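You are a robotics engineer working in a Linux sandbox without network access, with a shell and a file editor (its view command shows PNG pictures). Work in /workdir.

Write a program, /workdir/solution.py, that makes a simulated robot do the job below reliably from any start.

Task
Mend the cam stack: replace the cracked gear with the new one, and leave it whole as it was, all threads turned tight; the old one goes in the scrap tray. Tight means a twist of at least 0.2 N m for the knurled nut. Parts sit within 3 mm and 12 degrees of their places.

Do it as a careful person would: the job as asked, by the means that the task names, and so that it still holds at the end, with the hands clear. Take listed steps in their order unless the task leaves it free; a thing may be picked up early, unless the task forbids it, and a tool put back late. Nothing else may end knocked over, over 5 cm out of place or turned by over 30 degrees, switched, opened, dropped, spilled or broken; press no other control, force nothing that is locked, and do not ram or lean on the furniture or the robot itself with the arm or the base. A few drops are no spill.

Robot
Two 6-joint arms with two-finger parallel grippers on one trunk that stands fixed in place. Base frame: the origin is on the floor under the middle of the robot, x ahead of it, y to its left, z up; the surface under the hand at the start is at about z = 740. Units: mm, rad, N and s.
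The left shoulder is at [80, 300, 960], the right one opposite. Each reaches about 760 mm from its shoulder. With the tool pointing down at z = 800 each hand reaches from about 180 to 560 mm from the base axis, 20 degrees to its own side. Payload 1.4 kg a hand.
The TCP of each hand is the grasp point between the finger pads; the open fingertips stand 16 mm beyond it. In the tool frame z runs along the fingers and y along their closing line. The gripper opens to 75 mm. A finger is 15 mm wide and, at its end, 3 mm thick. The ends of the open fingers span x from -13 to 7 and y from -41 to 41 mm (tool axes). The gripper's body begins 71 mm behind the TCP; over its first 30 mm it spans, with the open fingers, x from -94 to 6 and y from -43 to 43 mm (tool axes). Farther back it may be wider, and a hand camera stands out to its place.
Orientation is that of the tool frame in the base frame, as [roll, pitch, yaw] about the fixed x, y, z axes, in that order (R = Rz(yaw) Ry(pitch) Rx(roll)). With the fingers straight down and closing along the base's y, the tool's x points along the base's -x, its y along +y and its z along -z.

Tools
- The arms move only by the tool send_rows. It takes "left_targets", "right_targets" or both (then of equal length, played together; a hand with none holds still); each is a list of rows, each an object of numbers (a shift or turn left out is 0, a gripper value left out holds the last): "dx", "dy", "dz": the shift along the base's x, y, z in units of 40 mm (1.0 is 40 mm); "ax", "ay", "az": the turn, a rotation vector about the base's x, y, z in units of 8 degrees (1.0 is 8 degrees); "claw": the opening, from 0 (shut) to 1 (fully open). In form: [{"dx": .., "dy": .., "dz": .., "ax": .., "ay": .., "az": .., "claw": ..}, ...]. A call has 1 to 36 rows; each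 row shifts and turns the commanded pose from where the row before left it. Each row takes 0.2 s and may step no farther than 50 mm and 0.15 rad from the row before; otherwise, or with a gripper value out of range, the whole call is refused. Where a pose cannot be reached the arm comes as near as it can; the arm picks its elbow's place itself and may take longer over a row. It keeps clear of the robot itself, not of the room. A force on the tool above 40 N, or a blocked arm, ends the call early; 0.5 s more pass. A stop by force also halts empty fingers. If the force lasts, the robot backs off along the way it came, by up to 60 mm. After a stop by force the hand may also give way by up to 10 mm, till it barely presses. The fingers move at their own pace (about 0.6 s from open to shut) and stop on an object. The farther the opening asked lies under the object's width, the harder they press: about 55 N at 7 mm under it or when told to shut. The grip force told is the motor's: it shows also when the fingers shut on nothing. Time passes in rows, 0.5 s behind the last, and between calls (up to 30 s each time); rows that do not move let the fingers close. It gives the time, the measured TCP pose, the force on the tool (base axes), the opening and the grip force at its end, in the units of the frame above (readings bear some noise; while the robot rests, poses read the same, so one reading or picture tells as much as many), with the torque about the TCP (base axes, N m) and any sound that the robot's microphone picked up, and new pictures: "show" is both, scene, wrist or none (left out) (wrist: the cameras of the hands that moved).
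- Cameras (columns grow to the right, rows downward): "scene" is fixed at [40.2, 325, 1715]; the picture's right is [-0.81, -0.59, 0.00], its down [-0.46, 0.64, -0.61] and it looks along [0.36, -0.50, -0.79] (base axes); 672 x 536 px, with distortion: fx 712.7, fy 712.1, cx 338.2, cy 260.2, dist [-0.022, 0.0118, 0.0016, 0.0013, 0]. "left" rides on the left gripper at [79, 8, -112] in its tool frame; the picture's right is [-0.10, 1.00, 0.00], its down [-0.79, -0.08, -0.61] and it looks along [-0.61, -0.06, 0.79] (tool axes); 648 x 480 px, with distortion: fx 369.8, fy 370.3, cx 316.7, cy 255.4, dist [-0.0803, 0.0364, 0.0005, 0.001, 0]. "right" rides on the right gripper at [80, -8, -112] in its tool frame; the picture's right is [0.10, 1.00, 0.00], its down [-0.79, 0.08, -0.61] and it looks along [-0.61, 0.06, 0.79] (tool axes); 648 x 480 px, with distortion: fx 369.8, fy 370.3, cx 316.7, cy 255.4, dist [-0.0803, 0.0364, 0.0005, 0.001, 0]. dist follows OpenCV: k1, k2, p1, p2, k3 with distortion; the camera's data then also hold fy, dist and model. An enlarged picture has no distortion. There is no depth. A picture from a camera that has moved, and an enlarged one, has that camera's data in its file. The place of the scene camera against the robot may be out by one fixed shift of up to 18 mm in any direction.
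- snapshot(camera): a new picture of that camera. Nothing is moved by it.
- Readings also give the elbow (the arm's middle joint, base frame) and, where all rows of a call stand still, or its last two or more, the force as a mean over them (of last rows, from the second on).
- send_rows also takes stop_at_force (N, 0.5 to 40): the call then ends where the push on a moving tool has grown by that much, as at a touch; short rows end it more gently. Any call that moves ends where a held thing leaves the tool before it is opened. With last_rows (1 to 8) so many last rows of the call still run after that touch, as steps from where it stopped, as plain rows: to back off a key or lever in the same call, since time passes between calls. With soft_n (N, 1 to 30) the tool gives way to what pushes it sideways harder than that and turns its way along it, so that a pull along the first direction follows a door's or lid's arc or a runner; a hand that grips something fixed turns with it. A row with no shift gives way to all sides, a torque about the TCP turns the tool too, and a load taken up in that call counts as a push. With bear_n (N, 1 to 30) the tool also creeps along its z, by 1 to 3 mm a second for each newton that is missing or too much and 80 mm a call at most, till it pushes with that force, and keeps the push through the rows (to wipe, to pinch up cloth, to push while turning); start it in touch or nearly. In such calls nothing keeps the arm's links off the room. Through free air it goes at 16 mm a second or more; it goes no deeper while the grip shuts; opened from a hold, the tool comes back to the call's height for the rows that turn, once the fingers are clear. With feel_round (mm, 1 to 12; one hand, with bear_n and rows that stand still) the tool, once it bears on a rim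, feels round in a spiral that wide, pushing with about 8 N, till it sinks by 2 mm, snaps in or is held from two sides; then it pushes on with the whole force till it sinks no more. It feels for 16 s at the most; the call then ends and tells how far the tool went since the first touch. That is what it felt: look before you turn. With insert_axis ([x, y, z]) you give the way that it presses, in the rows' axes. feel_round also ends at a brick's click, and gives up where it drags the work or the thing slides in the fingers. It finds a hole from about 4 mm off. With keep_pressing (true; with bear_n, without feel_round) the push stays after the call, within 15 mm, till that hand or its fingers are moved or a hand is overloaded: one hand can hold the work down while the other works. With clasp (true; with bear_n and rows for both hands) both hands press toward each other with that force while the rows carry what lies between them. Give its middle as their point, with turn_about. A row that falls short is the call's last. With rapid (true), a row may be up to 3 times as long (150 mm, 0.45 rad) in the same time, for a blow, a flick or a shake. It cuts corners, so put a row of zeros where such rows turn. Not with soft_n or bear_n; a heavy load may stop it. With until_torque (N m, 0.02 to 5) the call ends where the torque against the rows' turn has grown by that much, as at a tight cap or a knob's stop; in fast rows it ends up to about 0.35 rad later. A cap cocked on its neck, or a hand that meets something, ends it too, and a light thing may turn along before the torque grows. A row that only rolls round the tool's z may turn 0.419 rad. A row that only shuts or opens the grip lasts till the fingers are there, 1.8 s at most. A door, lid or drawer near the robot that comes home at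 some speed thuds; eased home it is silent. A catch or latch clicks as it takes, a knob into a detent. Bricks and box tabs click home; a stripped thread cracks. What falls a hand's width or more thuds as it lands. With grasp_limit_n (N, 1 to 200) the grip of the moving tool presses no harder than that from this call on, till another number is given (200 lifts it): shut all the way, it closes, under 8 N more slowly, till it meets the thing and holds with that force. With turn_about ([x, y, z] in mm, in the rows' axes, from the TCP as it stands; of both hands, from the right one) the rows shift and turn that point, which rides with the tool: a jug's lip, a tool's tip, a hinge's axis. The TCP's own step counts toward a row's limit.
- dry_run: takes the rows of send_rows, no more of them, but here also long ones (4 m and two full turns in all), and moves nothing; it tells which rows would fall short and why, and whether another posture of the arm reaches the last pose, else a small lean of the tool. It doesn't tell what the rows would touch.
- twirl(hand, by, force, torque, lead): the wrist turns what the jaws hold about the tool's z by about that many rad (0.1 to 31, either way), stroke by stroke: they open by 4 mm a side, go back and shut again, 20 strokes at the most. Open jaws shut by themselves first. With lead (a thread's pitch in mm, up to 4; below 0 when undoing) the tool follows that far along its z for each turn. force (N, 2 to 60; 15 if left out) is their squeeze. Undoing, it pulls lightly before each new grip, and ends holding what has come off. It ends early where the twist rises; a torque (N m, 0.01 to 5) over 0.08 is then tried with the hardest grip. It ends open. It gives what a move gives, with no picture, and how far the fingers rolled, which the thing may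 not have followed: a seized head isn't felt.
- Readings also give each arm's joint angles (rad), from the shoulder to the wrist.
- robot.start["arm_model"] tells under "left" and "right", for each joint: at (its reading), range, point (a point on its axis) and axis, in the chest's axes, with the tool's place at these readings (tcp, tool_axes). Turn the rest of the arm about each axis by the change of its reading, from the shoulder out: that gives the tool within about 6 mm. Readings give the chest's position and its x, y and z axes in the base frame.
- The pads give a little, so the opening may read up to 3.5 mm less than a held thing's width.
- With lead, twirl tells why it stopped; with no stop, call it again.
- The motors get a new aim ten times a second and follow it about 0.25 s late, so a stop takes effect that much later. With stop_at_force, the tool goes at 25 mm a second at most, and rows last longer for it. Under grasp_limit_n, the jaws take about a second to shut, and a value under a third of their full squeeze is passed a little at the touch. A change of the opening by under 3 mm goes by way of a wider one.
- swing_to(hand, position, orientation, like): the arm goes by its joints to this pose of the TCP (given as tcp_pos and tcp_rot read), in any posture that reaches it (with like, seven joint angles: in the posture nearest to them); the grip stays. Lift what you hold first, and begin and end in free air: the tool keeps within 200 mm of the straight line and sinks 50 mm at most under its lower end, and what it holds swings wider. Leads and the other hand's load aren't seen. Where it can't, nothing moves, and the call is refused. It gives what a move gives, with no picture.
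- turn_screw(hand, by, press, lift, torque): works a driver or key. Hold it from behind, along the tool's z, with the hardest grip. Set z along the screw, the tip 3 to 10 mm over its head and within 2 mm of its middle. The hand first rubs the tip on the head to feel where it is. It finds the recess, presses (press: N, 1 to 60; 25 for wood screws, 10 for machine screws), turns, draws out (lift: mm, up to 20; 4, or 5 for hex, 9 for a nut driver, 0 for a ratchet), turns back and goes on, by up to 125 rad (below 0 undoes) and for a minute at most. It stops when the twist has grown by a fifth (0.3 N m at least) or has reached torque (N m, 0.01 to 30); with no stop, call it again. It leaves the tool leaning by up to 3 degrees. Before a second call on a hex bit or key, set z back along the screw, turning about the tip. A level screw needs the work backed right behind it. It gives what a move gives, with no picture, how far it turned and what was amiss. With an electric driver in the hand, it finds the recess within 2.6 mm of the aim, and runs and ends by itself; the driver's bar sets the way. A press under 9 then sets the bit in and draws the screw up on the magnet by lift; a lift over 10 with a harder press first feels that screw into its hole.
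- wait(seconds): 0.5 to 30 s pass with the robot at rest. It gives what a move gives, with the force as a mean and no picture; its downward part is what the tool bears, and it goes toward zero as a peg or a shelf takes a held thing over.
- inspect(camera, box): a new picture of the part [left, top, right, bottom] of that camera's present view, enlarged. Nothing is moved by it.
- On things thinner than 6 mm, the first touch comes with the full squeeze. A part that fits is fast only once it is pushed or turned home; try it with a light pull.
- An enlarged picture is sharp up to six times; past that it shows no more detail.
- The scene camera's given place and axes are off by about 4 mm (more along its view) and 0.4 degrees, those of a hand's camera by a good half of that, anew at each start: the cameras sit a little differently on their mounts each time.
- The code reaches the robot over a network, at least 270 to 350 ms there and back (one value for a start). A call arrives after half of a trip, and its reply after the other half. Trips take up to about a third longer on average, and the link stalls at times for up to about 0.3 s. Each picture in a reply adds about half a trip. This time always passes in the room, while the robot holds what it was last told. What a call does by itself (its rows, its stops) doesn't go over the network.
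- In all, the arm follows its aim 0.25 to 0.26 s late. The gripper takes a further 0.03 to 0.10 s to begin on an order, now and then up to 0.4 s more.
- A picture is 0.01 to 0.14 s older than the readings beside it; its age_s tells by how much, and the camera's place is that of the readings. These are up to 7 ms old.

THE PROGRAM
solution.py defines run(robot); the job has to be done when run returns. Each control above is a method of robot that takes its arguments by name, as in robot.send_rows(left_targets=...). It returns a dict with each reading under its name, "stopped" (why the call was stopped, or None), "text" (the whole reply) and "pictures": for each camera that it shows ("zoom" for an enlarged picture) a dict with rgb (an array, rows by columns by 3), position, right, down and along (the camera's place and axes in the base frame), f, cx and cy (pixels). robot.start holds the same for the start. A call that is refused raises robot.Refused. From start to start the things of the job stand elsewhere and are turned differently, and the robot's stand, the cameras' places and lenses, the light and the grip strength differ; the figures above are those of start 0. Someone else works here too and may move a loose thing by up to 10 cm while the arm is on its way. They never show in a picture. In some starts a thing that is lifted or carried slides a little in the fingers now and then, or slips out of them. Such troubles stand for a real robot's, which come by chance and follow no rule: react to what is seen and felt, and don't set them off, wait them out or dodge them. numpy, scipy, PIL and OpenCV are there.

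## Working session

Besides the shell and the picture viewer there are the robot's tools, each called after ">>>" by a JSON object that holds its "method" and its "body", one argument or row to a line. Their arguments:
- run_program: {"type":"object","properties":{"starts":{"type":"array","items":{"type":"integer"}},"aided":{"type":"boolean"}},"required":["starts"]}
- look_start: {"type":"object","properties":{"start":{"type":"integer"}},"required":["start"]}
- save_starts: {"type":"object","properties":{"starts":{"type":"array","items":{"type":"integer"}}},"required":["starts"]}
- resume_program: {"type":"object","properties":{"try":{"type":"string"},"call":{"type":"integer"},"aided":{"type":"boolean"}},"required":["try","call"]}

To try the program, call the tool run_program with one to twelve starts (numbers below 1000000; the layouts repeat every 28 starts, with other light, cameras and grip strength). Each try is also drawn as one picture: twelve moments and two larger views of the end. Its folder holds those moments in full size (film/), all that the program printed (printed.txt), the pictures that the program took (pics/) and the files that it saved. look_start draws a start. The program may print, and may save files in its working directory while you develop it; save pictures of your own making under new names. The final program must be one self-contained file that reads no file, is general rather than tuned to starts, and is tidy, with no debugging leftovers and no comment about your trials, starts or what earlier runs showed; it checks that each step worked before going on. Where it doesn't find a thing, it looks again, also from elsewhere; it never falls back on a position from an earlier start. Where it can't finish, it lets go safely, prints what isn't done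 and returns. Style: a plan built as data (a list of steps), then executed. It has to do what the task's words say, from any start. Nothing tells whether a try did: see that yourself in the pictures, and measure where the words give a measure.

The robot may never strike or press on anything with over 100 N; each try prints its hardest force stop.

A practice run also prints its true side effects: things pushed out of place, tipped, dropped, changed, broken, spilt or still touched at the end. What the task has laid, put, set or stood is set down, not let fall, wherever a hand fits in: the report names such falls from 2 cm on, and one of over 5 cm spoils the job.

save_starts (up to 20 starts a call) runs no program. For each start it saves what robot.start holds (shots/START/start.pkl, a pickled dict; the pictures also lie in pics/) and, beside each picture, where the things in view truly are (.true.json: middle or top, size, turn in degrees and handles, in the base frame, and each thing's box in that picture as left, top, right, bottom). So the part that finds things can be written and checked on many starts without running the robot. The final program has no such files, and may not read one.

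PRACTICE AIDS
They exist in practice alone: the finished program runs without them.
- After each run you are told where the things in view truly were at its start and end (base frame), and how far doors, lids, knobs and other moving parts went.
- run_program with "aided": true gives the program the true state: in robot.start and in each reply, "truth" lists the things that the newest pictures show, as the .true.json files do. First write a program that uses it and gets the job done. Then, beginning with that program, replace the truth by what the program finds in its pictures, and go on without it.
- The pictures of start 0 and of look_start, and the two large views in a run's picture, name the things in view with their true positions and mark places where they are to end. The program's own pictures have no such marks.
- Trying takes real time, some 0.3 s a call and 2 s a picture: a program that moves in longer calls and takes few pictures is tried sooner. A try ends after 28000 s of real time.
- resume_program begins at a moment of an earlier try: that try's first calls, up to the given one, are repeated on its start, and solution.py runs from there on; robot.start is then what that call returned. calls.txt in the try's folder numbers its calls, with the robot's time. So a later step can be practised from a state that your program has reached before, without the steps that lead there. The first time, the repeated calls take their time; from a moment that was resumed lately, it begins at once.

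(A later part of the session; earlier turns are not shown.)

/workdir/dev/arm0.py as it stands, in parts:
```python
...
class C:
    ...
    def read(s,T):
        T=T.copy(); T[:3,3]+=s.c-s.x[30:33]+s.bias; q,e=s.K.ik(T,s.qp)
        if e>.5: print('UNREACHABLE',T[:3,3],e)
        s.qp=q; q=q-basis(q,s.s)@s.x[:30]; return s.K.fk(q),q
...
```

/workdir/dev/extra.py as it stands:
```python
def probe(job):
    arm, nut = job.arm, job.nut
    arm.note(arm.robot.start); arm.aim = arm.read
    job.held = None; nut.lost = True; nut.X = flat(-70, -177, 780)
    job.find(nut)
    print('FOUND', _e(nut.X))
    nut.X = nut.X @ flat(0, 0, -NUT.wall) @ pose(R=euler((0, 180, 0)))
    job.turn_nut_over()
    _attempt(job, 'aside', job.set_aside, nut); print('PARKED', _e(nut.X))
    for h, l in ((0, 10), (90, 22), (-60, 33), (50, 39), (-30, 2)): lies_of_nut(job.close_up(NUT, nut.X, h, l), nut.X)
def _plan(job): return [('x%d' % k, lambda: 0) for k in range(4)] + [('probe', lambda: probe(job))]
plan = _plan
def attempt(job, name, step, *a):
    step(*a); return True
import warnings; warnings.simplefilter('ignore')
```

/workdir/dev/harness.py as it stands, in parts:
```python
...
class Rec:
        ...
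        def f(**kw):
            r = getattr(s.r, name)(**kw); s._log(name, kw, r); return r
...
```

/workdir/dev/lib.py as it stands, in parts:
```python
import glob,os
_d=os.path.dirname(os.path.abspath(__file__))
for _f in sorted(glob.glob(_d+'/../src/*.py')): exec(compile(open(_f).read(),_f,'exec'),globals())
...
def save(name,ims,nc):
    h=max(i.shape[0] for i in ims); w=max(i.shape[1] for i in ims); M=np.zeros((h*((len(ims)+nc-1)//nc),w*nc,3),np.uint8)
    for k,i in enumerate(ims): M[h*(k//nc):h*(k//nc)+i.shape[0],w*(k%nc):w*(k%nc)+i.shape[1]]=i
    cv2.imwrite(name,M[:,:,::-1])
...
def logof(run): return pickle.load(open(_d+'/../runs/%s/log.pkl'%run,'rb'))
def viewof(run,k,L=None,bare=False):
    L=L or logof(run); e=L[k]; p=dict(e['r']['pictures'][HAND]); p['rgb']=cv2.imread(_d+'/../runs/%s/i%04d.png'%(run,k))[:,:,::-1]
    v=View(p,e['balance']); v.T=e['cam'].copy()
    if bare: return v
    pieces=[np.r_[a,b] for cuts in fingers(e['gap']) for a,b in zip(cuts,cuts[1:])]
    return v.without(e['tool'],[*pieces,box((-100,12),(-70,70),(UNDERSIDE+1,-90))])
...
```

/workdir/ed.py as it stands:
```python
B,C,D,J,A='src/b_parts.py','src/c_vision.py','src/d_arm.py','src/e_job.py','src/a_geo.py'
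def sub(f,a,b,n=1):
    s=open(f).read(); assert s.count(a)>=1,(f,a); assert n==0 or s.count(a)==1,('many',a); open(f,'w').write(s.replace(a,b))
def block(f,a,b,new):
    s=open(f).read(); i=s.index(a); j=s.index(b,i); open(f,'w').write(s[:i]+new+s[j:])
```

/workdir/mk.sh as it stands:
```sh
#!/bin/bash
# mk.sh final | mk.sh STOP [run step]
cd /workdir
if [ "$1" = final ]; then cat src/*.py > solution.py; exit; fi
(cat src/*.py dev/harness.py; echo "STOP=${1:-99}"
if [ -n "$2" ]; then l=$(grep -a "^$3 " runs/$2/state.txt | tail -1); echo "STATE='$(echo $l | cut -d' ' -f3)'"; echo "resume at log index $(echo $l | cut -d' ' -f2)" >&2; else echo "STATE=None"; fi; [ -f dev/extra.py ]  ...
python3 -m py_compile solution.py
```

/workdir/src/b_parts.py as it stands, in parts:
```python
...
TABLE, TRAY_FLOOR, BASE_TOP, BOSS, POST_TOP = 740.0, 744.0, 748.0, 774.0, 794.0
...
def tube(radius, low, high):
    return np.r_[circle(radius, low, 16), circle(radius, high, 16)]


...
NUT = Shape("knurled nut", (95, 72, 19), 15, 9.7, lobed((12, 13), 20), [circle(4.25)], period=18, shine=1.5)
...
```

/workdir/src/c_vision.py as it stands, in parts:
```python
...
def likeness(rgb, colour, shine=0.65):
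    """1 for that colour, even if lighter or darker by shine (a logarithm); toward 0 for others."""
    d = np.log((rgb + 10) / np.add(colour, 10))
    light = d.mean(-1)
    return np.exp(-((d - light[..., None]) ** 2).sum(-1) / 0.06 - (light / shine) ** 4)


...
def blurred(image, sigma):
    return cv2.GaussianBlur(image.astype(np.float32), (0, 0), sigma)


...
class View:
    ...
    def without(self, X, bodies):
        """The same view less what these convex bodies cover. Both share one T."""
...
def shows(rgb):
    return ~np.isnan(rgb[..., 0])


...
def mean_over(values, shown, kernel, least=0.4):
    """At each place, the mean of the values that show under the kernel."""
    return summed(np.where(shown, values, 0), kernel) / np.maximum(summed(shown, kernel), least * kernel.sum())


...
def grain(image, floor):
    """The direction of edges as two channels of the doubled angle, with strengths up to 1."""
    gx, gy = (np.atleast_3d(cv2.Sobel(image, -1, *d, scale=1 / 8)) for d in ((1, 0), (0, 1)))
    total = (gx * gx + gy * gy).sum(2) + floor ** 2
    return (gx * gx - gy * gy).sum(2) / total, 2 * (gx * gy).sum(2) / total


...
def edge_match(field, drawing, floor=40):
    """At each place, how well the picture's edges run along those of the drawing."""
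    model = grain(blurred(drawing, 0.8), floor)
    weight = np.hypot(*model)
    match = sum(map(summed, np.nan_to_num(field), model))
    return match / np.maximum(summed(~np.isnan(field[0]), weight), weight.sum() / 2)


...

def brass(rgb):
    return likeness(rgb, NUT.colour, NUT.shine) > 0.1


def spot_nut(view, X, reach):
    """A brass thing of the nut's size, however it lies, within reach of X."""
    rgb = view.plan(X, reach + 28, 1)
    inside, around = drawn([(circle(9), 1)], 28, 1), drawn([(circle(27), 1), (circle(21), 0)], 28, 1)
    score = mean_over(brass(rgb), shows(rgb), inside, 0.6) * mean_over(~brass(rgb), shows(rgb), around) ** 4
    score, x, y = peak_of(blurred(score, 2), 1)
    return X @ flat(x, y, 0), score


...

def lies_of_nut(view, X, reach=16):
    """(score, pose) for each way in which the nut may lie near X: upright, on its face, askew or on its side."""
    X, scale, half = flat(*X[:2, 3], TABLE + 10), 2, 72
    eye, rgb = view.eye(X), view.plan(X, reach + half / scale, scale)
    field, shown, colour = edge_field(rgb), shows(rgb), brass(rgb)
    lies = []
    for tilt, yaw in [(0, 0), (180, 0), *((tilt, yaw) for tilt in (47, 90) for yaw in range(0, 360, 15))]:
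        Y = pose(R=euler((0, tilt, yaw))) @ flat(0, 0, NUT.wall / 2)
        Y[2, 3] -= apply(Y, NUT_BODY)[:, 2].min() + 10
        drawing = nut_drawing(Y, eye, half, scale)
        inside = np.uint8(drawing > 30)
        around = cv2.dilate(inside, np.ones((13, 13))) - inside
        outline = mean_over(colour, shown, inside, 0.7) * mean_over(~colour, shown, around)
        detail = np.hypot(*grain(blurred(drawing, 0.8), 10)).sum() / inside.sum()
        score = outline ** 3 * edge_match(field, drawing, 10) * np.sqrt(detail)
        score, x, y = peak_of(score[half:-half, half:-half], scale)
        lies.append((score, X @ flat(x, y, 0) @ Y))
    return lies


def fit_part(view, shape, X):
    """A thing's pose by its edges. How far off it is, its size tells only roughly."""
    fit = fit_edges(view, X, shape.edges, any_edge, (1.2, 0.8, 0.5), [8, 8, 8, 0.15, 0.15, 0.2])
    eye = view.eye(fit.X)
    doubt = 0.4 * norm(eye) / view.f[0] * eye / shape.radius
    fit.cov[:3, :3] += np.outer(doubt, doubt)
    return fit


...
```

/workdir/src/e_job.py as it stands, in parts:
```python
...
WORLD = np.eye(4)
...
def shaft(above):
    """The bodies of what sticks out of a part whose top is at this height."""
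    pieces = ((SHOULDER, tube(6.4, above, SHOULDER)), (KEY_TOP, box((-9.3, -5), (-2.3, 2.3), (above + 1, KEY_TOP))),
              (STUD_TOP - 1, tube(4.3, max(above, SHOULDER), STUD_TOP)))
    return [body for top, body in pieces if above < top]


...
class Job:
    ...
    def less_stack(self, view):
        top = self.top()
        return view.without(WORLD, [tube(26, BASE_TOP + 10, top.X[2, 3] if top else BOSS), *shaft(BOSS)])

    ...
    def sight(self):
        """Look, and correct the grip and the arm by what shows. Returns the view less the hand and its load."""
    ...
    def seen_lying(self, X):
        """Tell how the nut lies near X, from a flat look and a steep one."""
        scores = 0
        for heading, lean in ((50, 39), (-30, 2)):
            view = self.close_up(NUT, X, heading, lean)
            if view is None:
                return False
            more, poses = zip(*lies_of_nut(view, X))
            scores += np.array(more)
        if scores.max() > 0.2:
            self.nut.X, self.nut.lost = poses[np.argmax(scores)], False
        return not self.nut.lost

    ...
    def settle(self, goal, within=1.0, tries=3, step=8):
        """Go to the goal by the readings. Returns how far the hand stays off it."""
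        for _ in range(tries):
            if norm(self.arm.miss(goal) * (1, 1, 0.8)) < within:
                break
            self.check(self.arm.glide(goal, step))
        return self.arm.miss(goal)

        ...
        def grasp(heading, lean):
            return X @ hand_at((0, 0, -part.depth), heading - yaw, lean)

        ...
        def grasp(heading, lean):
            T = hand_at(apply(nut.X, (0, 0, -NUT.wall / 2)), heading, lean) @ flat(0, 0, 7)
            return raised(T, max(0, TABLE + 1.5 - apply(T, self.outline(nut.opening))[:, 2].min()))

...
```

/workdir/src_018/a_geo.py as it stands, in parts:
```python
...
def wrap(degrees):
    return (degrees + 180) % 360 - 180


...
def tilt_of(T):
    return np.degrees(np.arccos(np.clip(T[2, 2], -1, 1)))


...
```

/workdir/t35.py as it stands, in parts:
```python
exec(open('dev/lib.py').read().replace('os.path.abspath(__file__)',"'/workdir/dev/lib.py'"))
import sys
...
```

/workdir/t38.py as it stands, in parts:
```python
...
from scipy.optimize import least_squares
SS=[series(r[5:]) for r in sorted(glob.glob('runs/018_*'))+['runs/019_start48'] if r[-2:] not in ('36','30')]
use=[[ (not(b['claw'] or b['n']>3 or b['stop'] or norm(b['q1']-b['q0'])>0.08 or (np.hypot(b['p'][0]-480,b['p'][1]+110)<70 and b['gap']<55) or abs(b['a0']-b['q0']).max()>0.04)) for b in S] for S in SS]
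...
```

```bash
cd /workdir; cat > e8.py <<'E'
exec(open('/workdir/ed.py').read())
block(J,'        nut.X = next(X for _, X in lies_of_nut','        self.settle(grasp(heading, lean), 1.3, 4)','''        lies = lies_of_nut(self.less_stack(self.sight()), nut.X, 12)
        score, X = max(lies, key=lambda lie: lie[1][:3, 2] @ nut.X[:3, 2])
        nut.X = X if score > 0.04 else nut.X
''')
E
python3 e8.py; ./mk.sh 99 018_start48 4
```

```text
resume at log index 101
```

>>> {"method": "resume_program", "body": {
  "try": "018_start48",
  "call": 108,
  "aided": true
}}

```text
start 48: the program ran to its end; ended at 409 s after 105 calls; force stops 0; side effects: none; picture: runs/021_start48/film.png
truly, at the start (base frame, mm): new gear middle [432.0, 106.0, 748.0], turned -1.0 degrees; pattern cam middle [464.0, -80.0, 795.0], turned -90.0 degrees; pattern cam middle [464.0, -81.0, 805.0], turned -90.0 degrees; pattern cam middle [464.0, -80.0, 815.0], turned -90.0 degrees; pattern cam middle [464.0, -80.0, 825.0], turned -90.0 degrees; pattern cam middle [464.0, -80.0, 835.0], turned -90.0 degrees; pattern cam middle [464.0, -81.0, 845.0], turned -90.0 degrees; pressure plate middle [464.0, -80.0, 854.0], turned -90.0 degrees; knurled nut middle [464.0, -80.0, 865.0], turned -90.0 degrees; cracked gear middle [464.0, -80.0, 782.0], turned -90.0 degrees; scrap top [348.0, -114.0, 744.0], turned -88.0 degrees; scrap tray middle [348.0, -114.0, 751.0], turned -88.0 degrees; top end bell middle [449.0, 300.0, 764.0], turned -90.0 degrees; thick washer middle [419.0, 193.0, 744.0], turned -90.0 degrees; thick washer middle [474.0, 193.0, 744.0], turned -90.0 degrees; thumb nut middle [549.0, 300.0, 747.0], turned -90.0 degrees
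truly, at the end (base frame, mm): new gear middle [432.0, 106.0, 748.0], turned -1.0 degrees; pattern cam middle [464.0, -80.0, 795.0], turned -89.0 degrees; pattern cam middle [464.0, -82.0, 805.0], turned -89.0 degrees; pattern cam middle [464.0, -80.0, 815.0], turned -89.0 degrees; pattern cam middle [464.0, -80.0, 825.0], turned -81.0 degrees; pattern cam middle [464.0, -80.0, 835.0], turned -81.0 degrees; pattern cam middle [464.0, -81.0, 845.0], turned -81.0 degrees; pressure plate middle [464.0, -80.0, 854.0], turned -78.0 degrees; knurled nut middle [395.0, -209.0, 747.0], turned -132.0 degrees; cracked gear middle [464.0, -80.0, 782.0], turned -89.0 degrees; scrap top [348.0, -114.0, 744.0], turned -88.0 degrees; scrap tray middle [348.0, -114.0, 751.0], turned -88.0 degrees; top end bell middle [449.0, 300.0, 764.0], turned -90.0 degrees; thick washer middle [419.0, 193.0, 744.0], turned -90.0 degrees; thick washer middle [474.0, 193.0, 744.0], turned -90.0 degrees; cam stack leaflet middle [783.0, -169.0, 873.0], turned -99.0 degrees
FOUND [ -57.6 -194.4  752.8] [45. 90.  0.]
PARKED [ -68.5 -128.4  755. ] [-0.   0.1 -5.6]
END t 408 wall 213
```

```bash
cd /workdir; cat runs/021_start48/out.txt | cut -c1-170 | grep -v "learn" | sed -n '12,200p' | sed 's/lead \[[^]]*\]//; s/F \[[^]]*\]//'
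```

```text
FOUND [ -57.6 -194.4  752.8] [45. 90.  0.]
  9 t236 send n8   -> tip [ -57.4 -195.8  788. ] h -44.6 lean 40.5  gap 75.0  Mz 0.04 
  10 t239 send n2 claw 41  -> tip [ -57.8 -195.7  790.1] h -45.1 lean 41.0  gap 41.9  Mz -0.01 
  11 t240 send n2   -> tip [ -57.6 -194.   781.7] h -44.7 lean 40.9  gap 41.9  Mz 0.01 
  12 look
     lies 0.21 tilt 90 az -45; 0.21 tilt 90 az -60; 0.19 tilt 47 az 135; 0.19 tilt 90 az 135; up 0.06 down 0.02 TRUE tilt 90 off [ 7.6  1.8 -0.2]
  13 t244 send n6   -> tip [ -49.9 -192.7  746.8] h -44.3 lean 41.0  gap 41.9  Mz -0.04 
  14 t245 send n2   -> tip [ -48.3 -192.8  747.9] h -45.1 lean 41.2  gap 41.9  Mz 0.02 
  15 t247 send n2   -> tip [ -48.8 -193.8  748.1] h -45.0 lean 40.8  gap 41.9  Mz -0.04 
  16 t249 send n2 claw 0 {'grasp_limit_n': 35} -> tip [ -48.7 -194.1  748.2] h -45.0 lean 40.7  gap 25.3  Mz 0.01 
  17 t252 send n14   -> tip [ -65.3 -127.2  790. ] h -25.0 lean 32.1  gap 25.3  Mz -0.02 
  18 t254 send n2   -> tip [ -69.8 -126.7  769. ] h -25.0 lean 33.4  gap 25.3  Mz 0.01 
  19 t255 send n4   -> tip [ -67.9 -126.9  749.1] h -25.1 lean 33.2  gap 25.3  Mz -0.03 
  20 t257 send n2 claw 41  -> tip [ -66.9 -126.9  748.1] h -25.0 lean 33.0  gap 41.2  Mz 0.00 
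  21 t259 send n4   -> tip [ -69.  -127.2  794.2] h -25.2 lean 33.2  gap 41.2  Mz 0.01 
  22 look
     wide nut [ -56.02 -145.74] 0.32
  23 t262 send n9   -> tip [ -97.6 -190.3  931.5] h -15.4 lean 9.9  gap 41.2  Mz 0.01 
  24 t263 send n2   -> tip [ -99.9 -190.9  929.4] h -15.2 lean 9.9  gap 41.2  Mz -0.05 
  25 look
     wide nut [ -52.96 -141.93] 0.91
  26 t267 send n12   -> tip [ -43.1 -129.9  799.3] h 49.8 lean 38.6  gap 41.2  Mz 0.02 
  27 t268 send n2 claw 75  -> tip [ -44.1 -128.9  798.3] h 49.7 lean 38.6  gap 74.8  Mz -0.03 
  28 t270 send n2   -> tip [ -42.  -128.   799.1] h 50.0 lean 39.2  gap 74.8  Mz -0.01 
  29 look
     lies 0.29 tilt 180 az 0; 0.13 tilt 0 az 0; 0.11 tilt 90 az -75; 0.11 tilt 90 az 180; up 0.13 down 0.29 TRUE tilt 180 off [4.  0.1 0.5]
  30 t275 send n14   -> tip [ -16.4 -158.6  792.9] h -29.7 lean 2.3  gap 74.8  Mz 0.03 
  31 t276 send n2   -> tip [ -16.9 -159.4  780.7] h -30.2 lean 1.9  gap 74.8  Mz 0.04 
  32 look
     lies 0.27 tilt 180 az 0; 0.18 tilt 0 az 0; 0.13 tilt 47 az 60; 0.12 tilt 47 az 45; up 0.18 down 0.27 TRUE tilt 180 off [ 0.5 -0.4  0.5]
  33 t280 send n7   -> tip [ -51.6 -138.3  791.4] h -28.6 lean 30.6  gap 74.8  Mz -0.03 
  34 t282 send n2 claw 41  -> tip [ -51.4 -138.2  790.4] h -28.5 lean 30.7  gap 40.9  Mz -0.01 
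  35 t284 send n2   -> tip [ -52.  -139.3  780.6] h -30.2 lean 33.0  gap 40.9  Mz -0.02 
  36 look
     lies 0.00 tilt 90 az -165; 0.00 tilt 90 az -150; 0.00 tilt 90 az -135; 0.00 tilt 90 az 30; up 0.00 down 0.00 TRUE tilt 180 off [-2.4 -0.2  5.8]
  37 t287 send n6   -> tip [ -51.3 -140.4  745.8] h -30.2 lean 33.1  gap 40.9  Mz -0.02 
  38 t289 send n2 claw 0 {'grasp_limit_n': 35} -> tip [ -50.8 -140.6  745.4] h -29.9 lean 32.8  gap 24.6  Mz 0.02 
  39 t293 send n13   -> tip [ -51.5 -128.7  788.1] h -10.1 lean 40.3  gap 24.6  Mz -0.01 
  40 t294 send n2   -> tip [ -52.4 -127.2  773.4] h -9.9 lean 41.0  gap 24.6  Mz 0.00 
  41 t296 send n4   -> tip [ -47.1 -125.   757.6] h -10.4 lean 41.9  gap 24.6  Mz -0.02 
  42 t297 send n2   -> tip [ -47.  -125.6  757.1] h -10.5 lean 41.9  gap 24.6  Mz 0.00 
  43 t298 send n2 claw 41  -> tip [ -50.1 -126.6  752.9] h -10.2 lean 41.2  gap 41.4  Mz -0.06 
  44 t300 send n4   -> tip [ -53.1 -127.6  796.7] h -9.6 lean 40.3  gap 41.4  Mz 0.04 
  45 look
     wide nut [ -52.06 -124.24] 0.71
  46 t304 send n11   -> tip [ -42.2 -107.6  800.3] h 50.1 lean 39.2  gap 41.4  Mz 0.01 
  47 t305 send n2 claw 75  -> tip [ -41.7 -108.6  800.3] h 50.1 lean 39.2  gap 74.9  Mz -0.02 
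  48 t306 send n2   -> tip [ -42.4 -109.5  799.3] h 50.2 lean 39.1  gap 74.9  Mz -0.03 
  49 look
     lies 0.32 tilt 90 az -15; 0.18 tilt 90 az 180; 0.17 tilt 90 az 0; 0.17 tilt 90 az 165; up 0.06 down 0.09 TRUE tilt 90 off [ 3.9 -0.6 -0.2]
  50 t312 send n14   -> tip [ -16.5 -140.3  792.7] h -29.6 lean 2.3  gap 74.9  Mz 0.00 
  51 t313 send n2   -> tip [ -16.3 -141.5  780.1] h -29.8 lean 1.9  gap 74.9  Mz -0.01 
  52 look
     lies 0.22 tilt 90 az -15; 0.19 tilt 90 az 0; 0.14 tilt 90 az 165; 0.12 tilt 90 az 180; up 0.08 down 0.09 TRUE tilt 90 off [ 0.4 -0.1 -0.2]
  53 t317 send n6   -> tip [ -56.5 -126.4  791.2] h -15.2 lean 22.0  gap 74.9  Mz 0.01 
  54 t319 send n2 claw 41  -> tip [ -57.2 -126.1  789.8] h -15.2 lean 22.4  gap 40.9  Mz -0.01 
  55 t320 send n2   -> tip [ -56.2 -126.   783.5] h -15.2 lean 22.1  gap 40.9  Mz -0.01 
  56 look
       weak base 18 0.31
     lies 0.13 tilt 90 az -15; 0.10 tilt 90 az 0; 0.08 tilt 90 az 165; 0.07 tilt 90 az 180; up 0.04 down 0.04 TRUE tilt 90 off [-4.4  0.7 -0.2]
  57 t324 send n6   -> tip [ -59.5 -125.3  747.7] h -15.2 lean 22.3  gap 40.9  Mz 0.00 
  58 t325 send n2   -> tip [ -62.2 -124.4  745.8] h -14.8 lean 22.4  gap 40.9  Mz -0.01 
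  59 t327 send n2 claw 0 {'grasp_limit_n': 35} -> tip [ -62.2 -124.1  745.6] h -14.7 lean 22.3  gap 25.0  Mz -0.01 
  60 t330 send n12   -> tip [ -69.5 -143.5  789.4] h 5.0 lean 40.2  gap 25.0  Mz -0.03 
  61 t332 send n2   -> tip [ -69.8 -144.1  769.1] h 5.0 lean 41.1  gap 25.0  Mz -0.03 
  62 t333 send n4   -> tip [ -69.2 -144.2  748.3] h 5.1 lean 40.8  gap 25.0  Mz 0.01 
  63 t335 send n3   -> tip [ -66.2 -143.7  750.3] h 5.2 lean 40.9  gap 25.0  Mz -0.02 
  64 t336 send n2 claw 41  -> tip [ -64.2 -143.4  752.8] h 5.1 lean 41.5  gap 41.1  Mz -0.02 
  65 t338 send n4   -> tip [ -67.3 -143.7  794.8] h 4.5 lean 41.5  gap 41.1  Mz -0.02 
  66 look
     wide nut [ -85.57 -147.96] 0.99
  67 t341 send n9   -> tip [ -76.2 -131.4  800.2] h 50.6 lean 39.5  gap 41.1  Mz -0.02 
  68 t342 send n2 claw 75  -> tip [ -75.7 -131.5  800.4] h 50.5 lean 39.5  gap 74.8  Mz 0.00 
  69 t344 send n2   -> tip [ -76.1 -133.3  797.7] h 50.0 lean 38.7  gap 74.8  Mz 0.01 
  70 look
     lies 0.33 tilt 0 az 0; 0.26 tilt 180 az 0; 0.14 tilt 90 az -75; 0.14 tilt 47 az -120; up 0.33 down 0.26 TRUE tilt 0 off [ 5.9 -0.5  0.5]
  71 t349 send n14   -> tip [ -50.1 -166.1  791.2] h -29.8 lean 2.4  gap 74.8  Mz 0.02 
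  72 t350 send n2   -> tip [ -50.1 -165.9  780.5] h -30.0 lean 2.1  gap 74.8  Mz 0.00 
  73 look
     lies 0.28 tilt 0 az 0; 0.27 tilt 180 az 0; 0.18 tilt 47 az 60; 0.17 tilt 47 az 45; up 0.28 down 0.27 TRUE tilt 0 off [ 1.9 -0.5  0.5]
  74 t354 send n4   -> tip [ -80.2 -149.5  789.5] h -35.1 lean 9.7  gap 74.8  Mz 0.01 
  75 t356 send n2 claw 41  -> tip [ -82.2 -149.7  789.6] h -35.1 lean 9.7  gap 41.0  Mz 0.04 
  76 t357 send n2   -> tip [ -80.2 -148.2  785.8] h -35.0 lean 9.9  gap 41.0  Mz 0.00 
  77 look
     knurled nut rest spot 0.85 n 367 share 0.90 [ -81.4 -148.1  755. ] [-0.   0.1 -5.1] d [-0.3  0.4  0. ] TRUE off [ 1.6 -0.1  0.5] yaw 36 tilt 0
  78 t360 send n6   -> tip [ -81.3 -147.9  746. ] h -35.0 lean 9.8  gap 41.0  Mz 0.02 
  79 t361 send n2 claw 0 {'grasp_limit_n': 35} -> tip [ -82.4 -148.6  744.7] h -34.8 lean 9.8  gap 24.9  Mz 0.04 
  80 look
     knurled nut rest spot 0.66 n 265 share 0.88 [ -82.6 -149.1  755. ] [ 0.   0.1 -6. ] d [-1.3 -1.  -0. ] TRUE off [ 1.4  0.9 -0.5] yaw 36 tilt 1
  81 t364 send n4   -> tip [ -43.3 -141.1  790.7] h -34.8 lean 10.1  gap 24.9  Mz 0.00 
  82 t365 send n2   -> tip [ -44.1 -141.   786.2] h -35.2 lean 10.0  gap 24.9  Mz 0.01 
  83 look
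     knurled nut held spot 0.64 n 257 share 0.86 [ -43.5 -141.8  796.6] [ 0.6  0.1 -5.8] d [ 0. -0. -0.] TRUE off [0.4 0.2 0.1] yaw 36 tilt 1
     free [ -68. -127.] True
  84 t367 send n3   -> tip [ -68.8 -128.1  788.3] h -34.9 lean 9.8  gap 24.9  Mz 0.01 
  85 t368 send n2   -> tip [ -68.5 -125.2  769.9] h -35.0 lean 10.3  gap 24.9  Mz 0.01 
  86 t370 send n5   -> tip [ -68.4 -127.1  745. ] h -34.9 lean 10.5  gap 24.9  Mz 0.01 
  87 t371 send n2 claw 41  -> tip [ -67.9 -126.9  744.5] h -35.0 lean 10.6  gap 40.7  Mz -0.02 
  88 t373 send n4   -> tip [ -67.1 -126.5  784.3] h -35.0 lean 10.4  gap 40.7  Mz 0.02 
  89 look
     knurled nut rest spot 0.85 n 356 share 0.88 [ -68.5 -128.4  755. ] [-0.   0.1 -5.6] d [-0.6 -0.8  0. ] TRUE off [0.5 0.6 0.5] yaw 36 tilt 0
PARKED [ -68.5 -128.4  755. ] [-0.   0.1 -5.6]
  90 t376 send n7   -> tip [ -31.9 -125.4  791.4] h -0.0 lean 10.3  gap 40.7  Mz 0.01 
  91 t377 send n2 claw 75  -> tip [ -31.8 -125.8  791.5] h 0.4 lean 10.2  gap 74.5  Mz 0.01 
  92 t378 send n2   -> tip [ -32.5 -126.   786.3] h -0.1 lean 10.1  gap 74.5  Mz 0.01 
  93 look
     lies 0.28 tilt 0 az 0; 0.26 tilt 180 az 0; 0.18 tilt 47 az -90; 0.18 tilt 47 az 180; up 0.28 down 0.26 TRUE tilt 0 off [1.5 0.1 0.5]
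  94 t384 send n15   -> tip [ -69.2 -102.1  790.7] h 89.2 lean 22.0  gap 74.5  Mz -0.04 
  95 t385 send n2   -> tip [ -70.6 -100.1  790.7] h 90.0 lean 22.0  gap 74.5  Mz 0.00 
  96 look
     lies 0.36 tilt 0 az 0; 0.29 tilt 180 az 0; 0.25 tilt 47 az -90; 0.25 tilt 47 az -75; up 0.36 down 0.29 TRUE tilt 0 off [1.5 0.6 0.5]
  97 t392 send n23   -> tip [ -54.3 -144.3  796.9] h -59.9 lean 33.0  gap 74.5  Mz 0.01 
  98 t394 send n2   -> tip [ -53.6 -144.7  797.8] h -60.2 lean 33.1  gap 74.5  Mz 0.01 
  99 look
     lies 0.42 tilt 0 az 0; 0.32 tilt 180 az 0; 0.25 tilt 47 az 120; 0.24 tilt 47 az 135; up 0.42 down 0.32 TRUE tilt 0 off [4.  0.6 0.5]
  100 t400 send n20   -> tip [ -59.2 -114.2  796.7] h 49.8 lean 38.7  gap 74.5  Mz -0.01 
  101 t401 send n2   -> tip [ -59.3 -114.4  798.1] h 49.9 lean 38.7  gap 74.5  Mz 0.03 
  102 look
     lies 0.32 tilt 0 az 0; 0.27 tilt 180 az 0; 0.14 tilt 90 az -75; 0.13 tilt 47 az -135; up 0.32 down 0.27 TRUE tilt 0 off [4.5 0.1 0.5]
  103 t407 send n14   -> tip [ -32.9 -144.6  792.1] h -29.4 lean 2.2  gap 74.5  Mz 0.03 
  104 t408 send n2   -> tip [ -33.2 -146.2  780.6] h -29.9 lean 1.8  gap 74.5  Mz 0.05 
  105 look
     lies 0.25 tilt 0 az 0; 0.23 tilt 180 az 0; 0.15 tilt 47 az 60; 0.15 tilt 47 az 45; up 0.25 down 0.23 TRUE tilt 0 off [1.  0.1 0.5]
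END t 408 wall 213
```

```bash
cd /workdir; cat > t40.py <<'E'
exec(open('dev/lib.py').read().replace('os.path.abspath(__file__)',"'/workdir/dev/lib.py'"))
run='021_start48'; L=logof(run); ims=[]
for k in (36,56):
    v=viewof(run,k,L); w=v.without(WORLD,[tube(26, BASE_TOP + 10, 858),*shaft(BOSS)])
    ims+=[np.nan_to_num(x.rgb).clip(0,255).astype(np.uint8) for x in (viewof(run,k,L,True),w)]
save('o.png',ims,2)
src=open('src/c_vision.py').read(); f=src[src.index('def lies_of_nut'):src.index('def fit_part')]
for ex in (0,0.25,0.5):
    exec(f.replace('np.sqrt(detail)','detail**%s'%ex)); out=[]
    for run in ('019_start48','021_start48'):
        L=logof(run)
        for k,e in enumerate(L):
            if 'lies' not in e or k==36: continue
            t=[t for t in e['r']['truth'] if t['name']=='knurled nut'][0]
            r=lies_of_nut(viewof(run,k,L),e['lies'])
            az=-50 if k<15 else -12
            good=[abs(tilt_of(X)-t['tilt'])<10 and (t['tilt']!=90 or abs(wrap(np.degrees(np.arctan2(X[1,2],X[0,2]))-az))<50) for s,X in r]
            a=max(s for (s,X),g in zip(r,good) if g); b=max(s for (s,X),g in zip(r,good) if not g)
            out.append('%d:%.2f/%.2f'%(t['tilt'],a,a/b))
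    print(ex,*out)
E
python3 t40.py
```

```text
0 90:0.19/2.27 90:0.23/1.44 90:0.39/0.97 180:0.38/1.89 180:0.30/1.21 180:0.37/1.55 180:0.47/1.52 180:0.35/1.76 180:0.31/2.13 90:0.20/2.20 90:0.23/1.46 90:0.40/0.99 180:0.37/2.07 180:0.35/1.30 90:0.38/1.66 90:0.25/1.50 90:0.15/1.73 0:0.46/1.39 0:0.42/1.22 0:0.41/1.28 0:0.52/1.30 0:0.60/1.45 0:0.45/1.31 0:0.37/1.24
0.25 90:0.17/2.26 90:0.22/1.45 90:0.34/1.02 180:0.34/1.99 180:0.27/1.31 180:0.33/1.66 180:0.42/1.71 180:0.31/1.86 180:0.27/2.22 90:0.18/2.19 90:0.21/1.47 90:0.34/1.05 180:0.33/2.18 180:0.31/1.41 90:0.35/1.72 90:0.23/1.51 90:0.14/1.73 0:0.39/1.32 0:0.35/1.12 0:0.34/1.18 0:0.43/1.31 0:0.50/1.41 0:0.38/1.24 0:0.30/1.15
0.5 90:0.15/2.26 90:0.20/1.45 90:0.29/1.08 180:0.30/2.09 180:0.24/1.42 180:0.30/1.64 180:0.37/1.83 180:0.28/1.96 180:0.24/2.31 90:0.16/2.19 90:0.20/1.47 90:0.29/1.10 180:0.29/2.29 180:0.27/1.52 90:0.32/1.79 90:0.22/1.52 90:0.13/1.73 0:0.33/1.25 0:0.28/1.04 0:0.28/1.09 0:0.36/1.22 0:0.42/1.33 0:0.32/1.18 0:0.25/1.06
```

View /workdir/o.png

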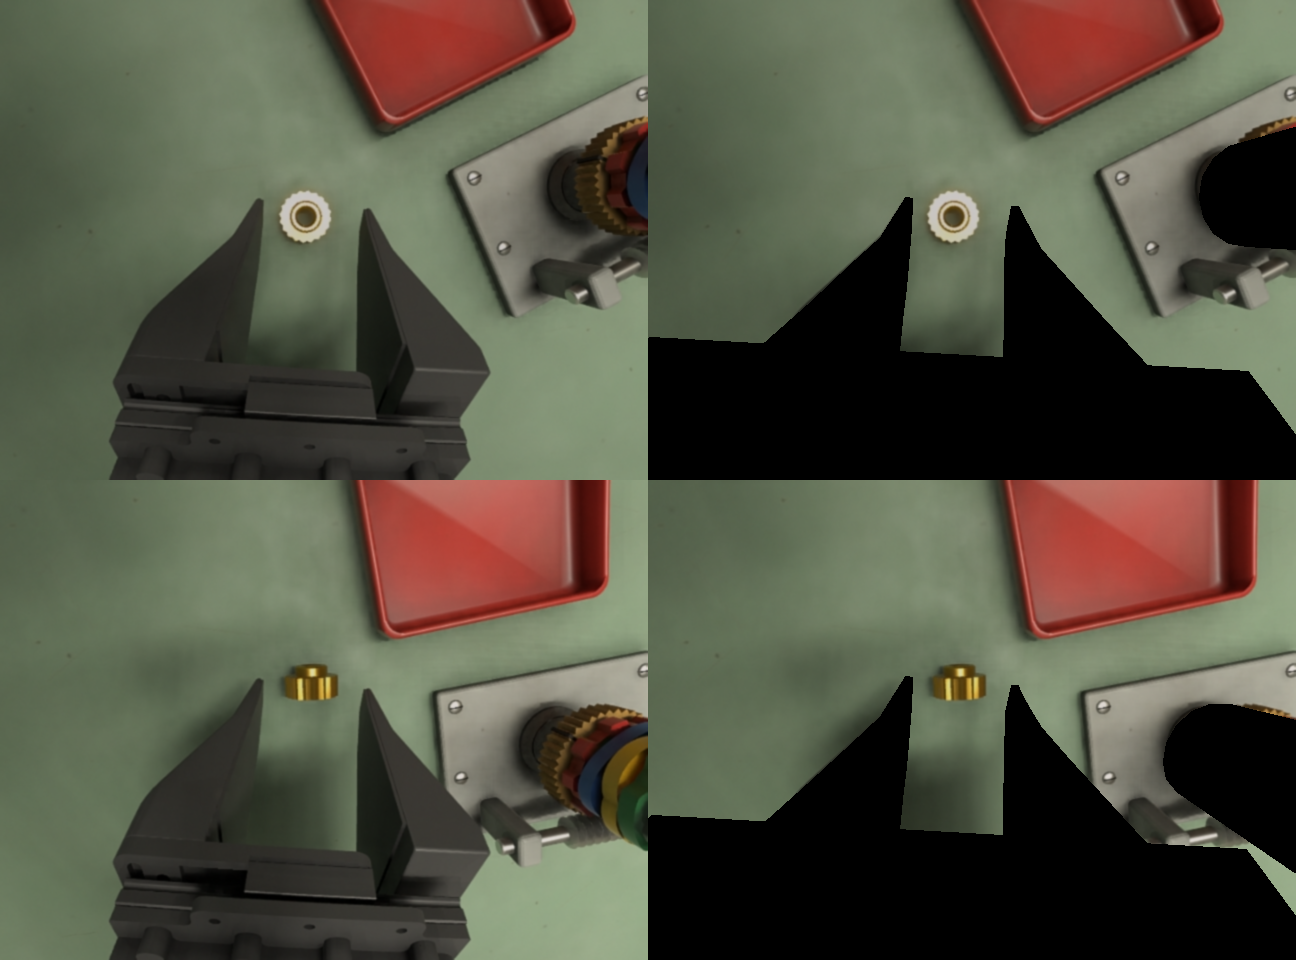

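```bash
cd /workdir; cat > e9.py <<'E'
exec(open('/workdir/ed.py').read())
sub(C,'''        detail = np.hypot(*grain(blurred(drawing, 0.8), 10)).sum() / inside.sum()
        score = outline ** 3 * edge_match(field, drawing, 10) * np.sqrt(detail)
''','''        score = outline ** 3 * edge_match(field, drawing, 10)
''')
sub(C,'''def brass(rgb):
    return likeness(rgb, NUT.colour, NUT.shine) > 0.1
''','''def brass(rgb):
    """The nut's colour, or the glare of a lamp on it."""
    return (likeness(rgb, NUT.colour, NUT.shine) > 0.1) | ((rgb[..., 0] > 180) & (rgb[..., 0] > rgb[..., 1]))
''')
sub(C,'''    score = mean_over(brass(rgb), shows(rgb), inside, 0.6) * mean_over(~brass(rgb), shows(rgb), around) ** 4''','''    colour = brass(rgb)
    score = mean_over(colour, shows(rgb), inside, 0.6) * mean_over(~colour, shows(rgb), around) ** 4''')
sub(J,'if scores.max() > 0.2:','if scores.max() > 0.25:')
E
python3 e9.py; rm dev/extra.py; python3 - <<'E'
s=open('/workdir/t40.py').read()
s=s.replace("for ex in (0,0.25,0.5)","for ex in (0,)").replace(" or k==36","")
open('/workdir/t40.py','w').write(s)
E
python3 t40.py; ./mk.sh 99
```

```text
0 90:0.19/2.27 90:0.23/1.45 90:0.39/0.97 180:0.38/1.89 180:0.33/1.21 180:0.38/1.55 180:0.47/1.52 180:0.35/1.76 180:0.31/2.13 90:0.20/2.20 90:0.23/1.46 90:0.40/0.99 180:0.37/2.07 180:0.37/1.30 180:0.17/1.29 90:0.38/1.66 90:0.25/1.50 90:0.21/1.70 0:0.46/1.39 0:0.42/1.22 0:0.41/1.28 0:0.52/1.30 0:0.60/1.45 0:0.45/1.31 0:0.42/1.26
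```

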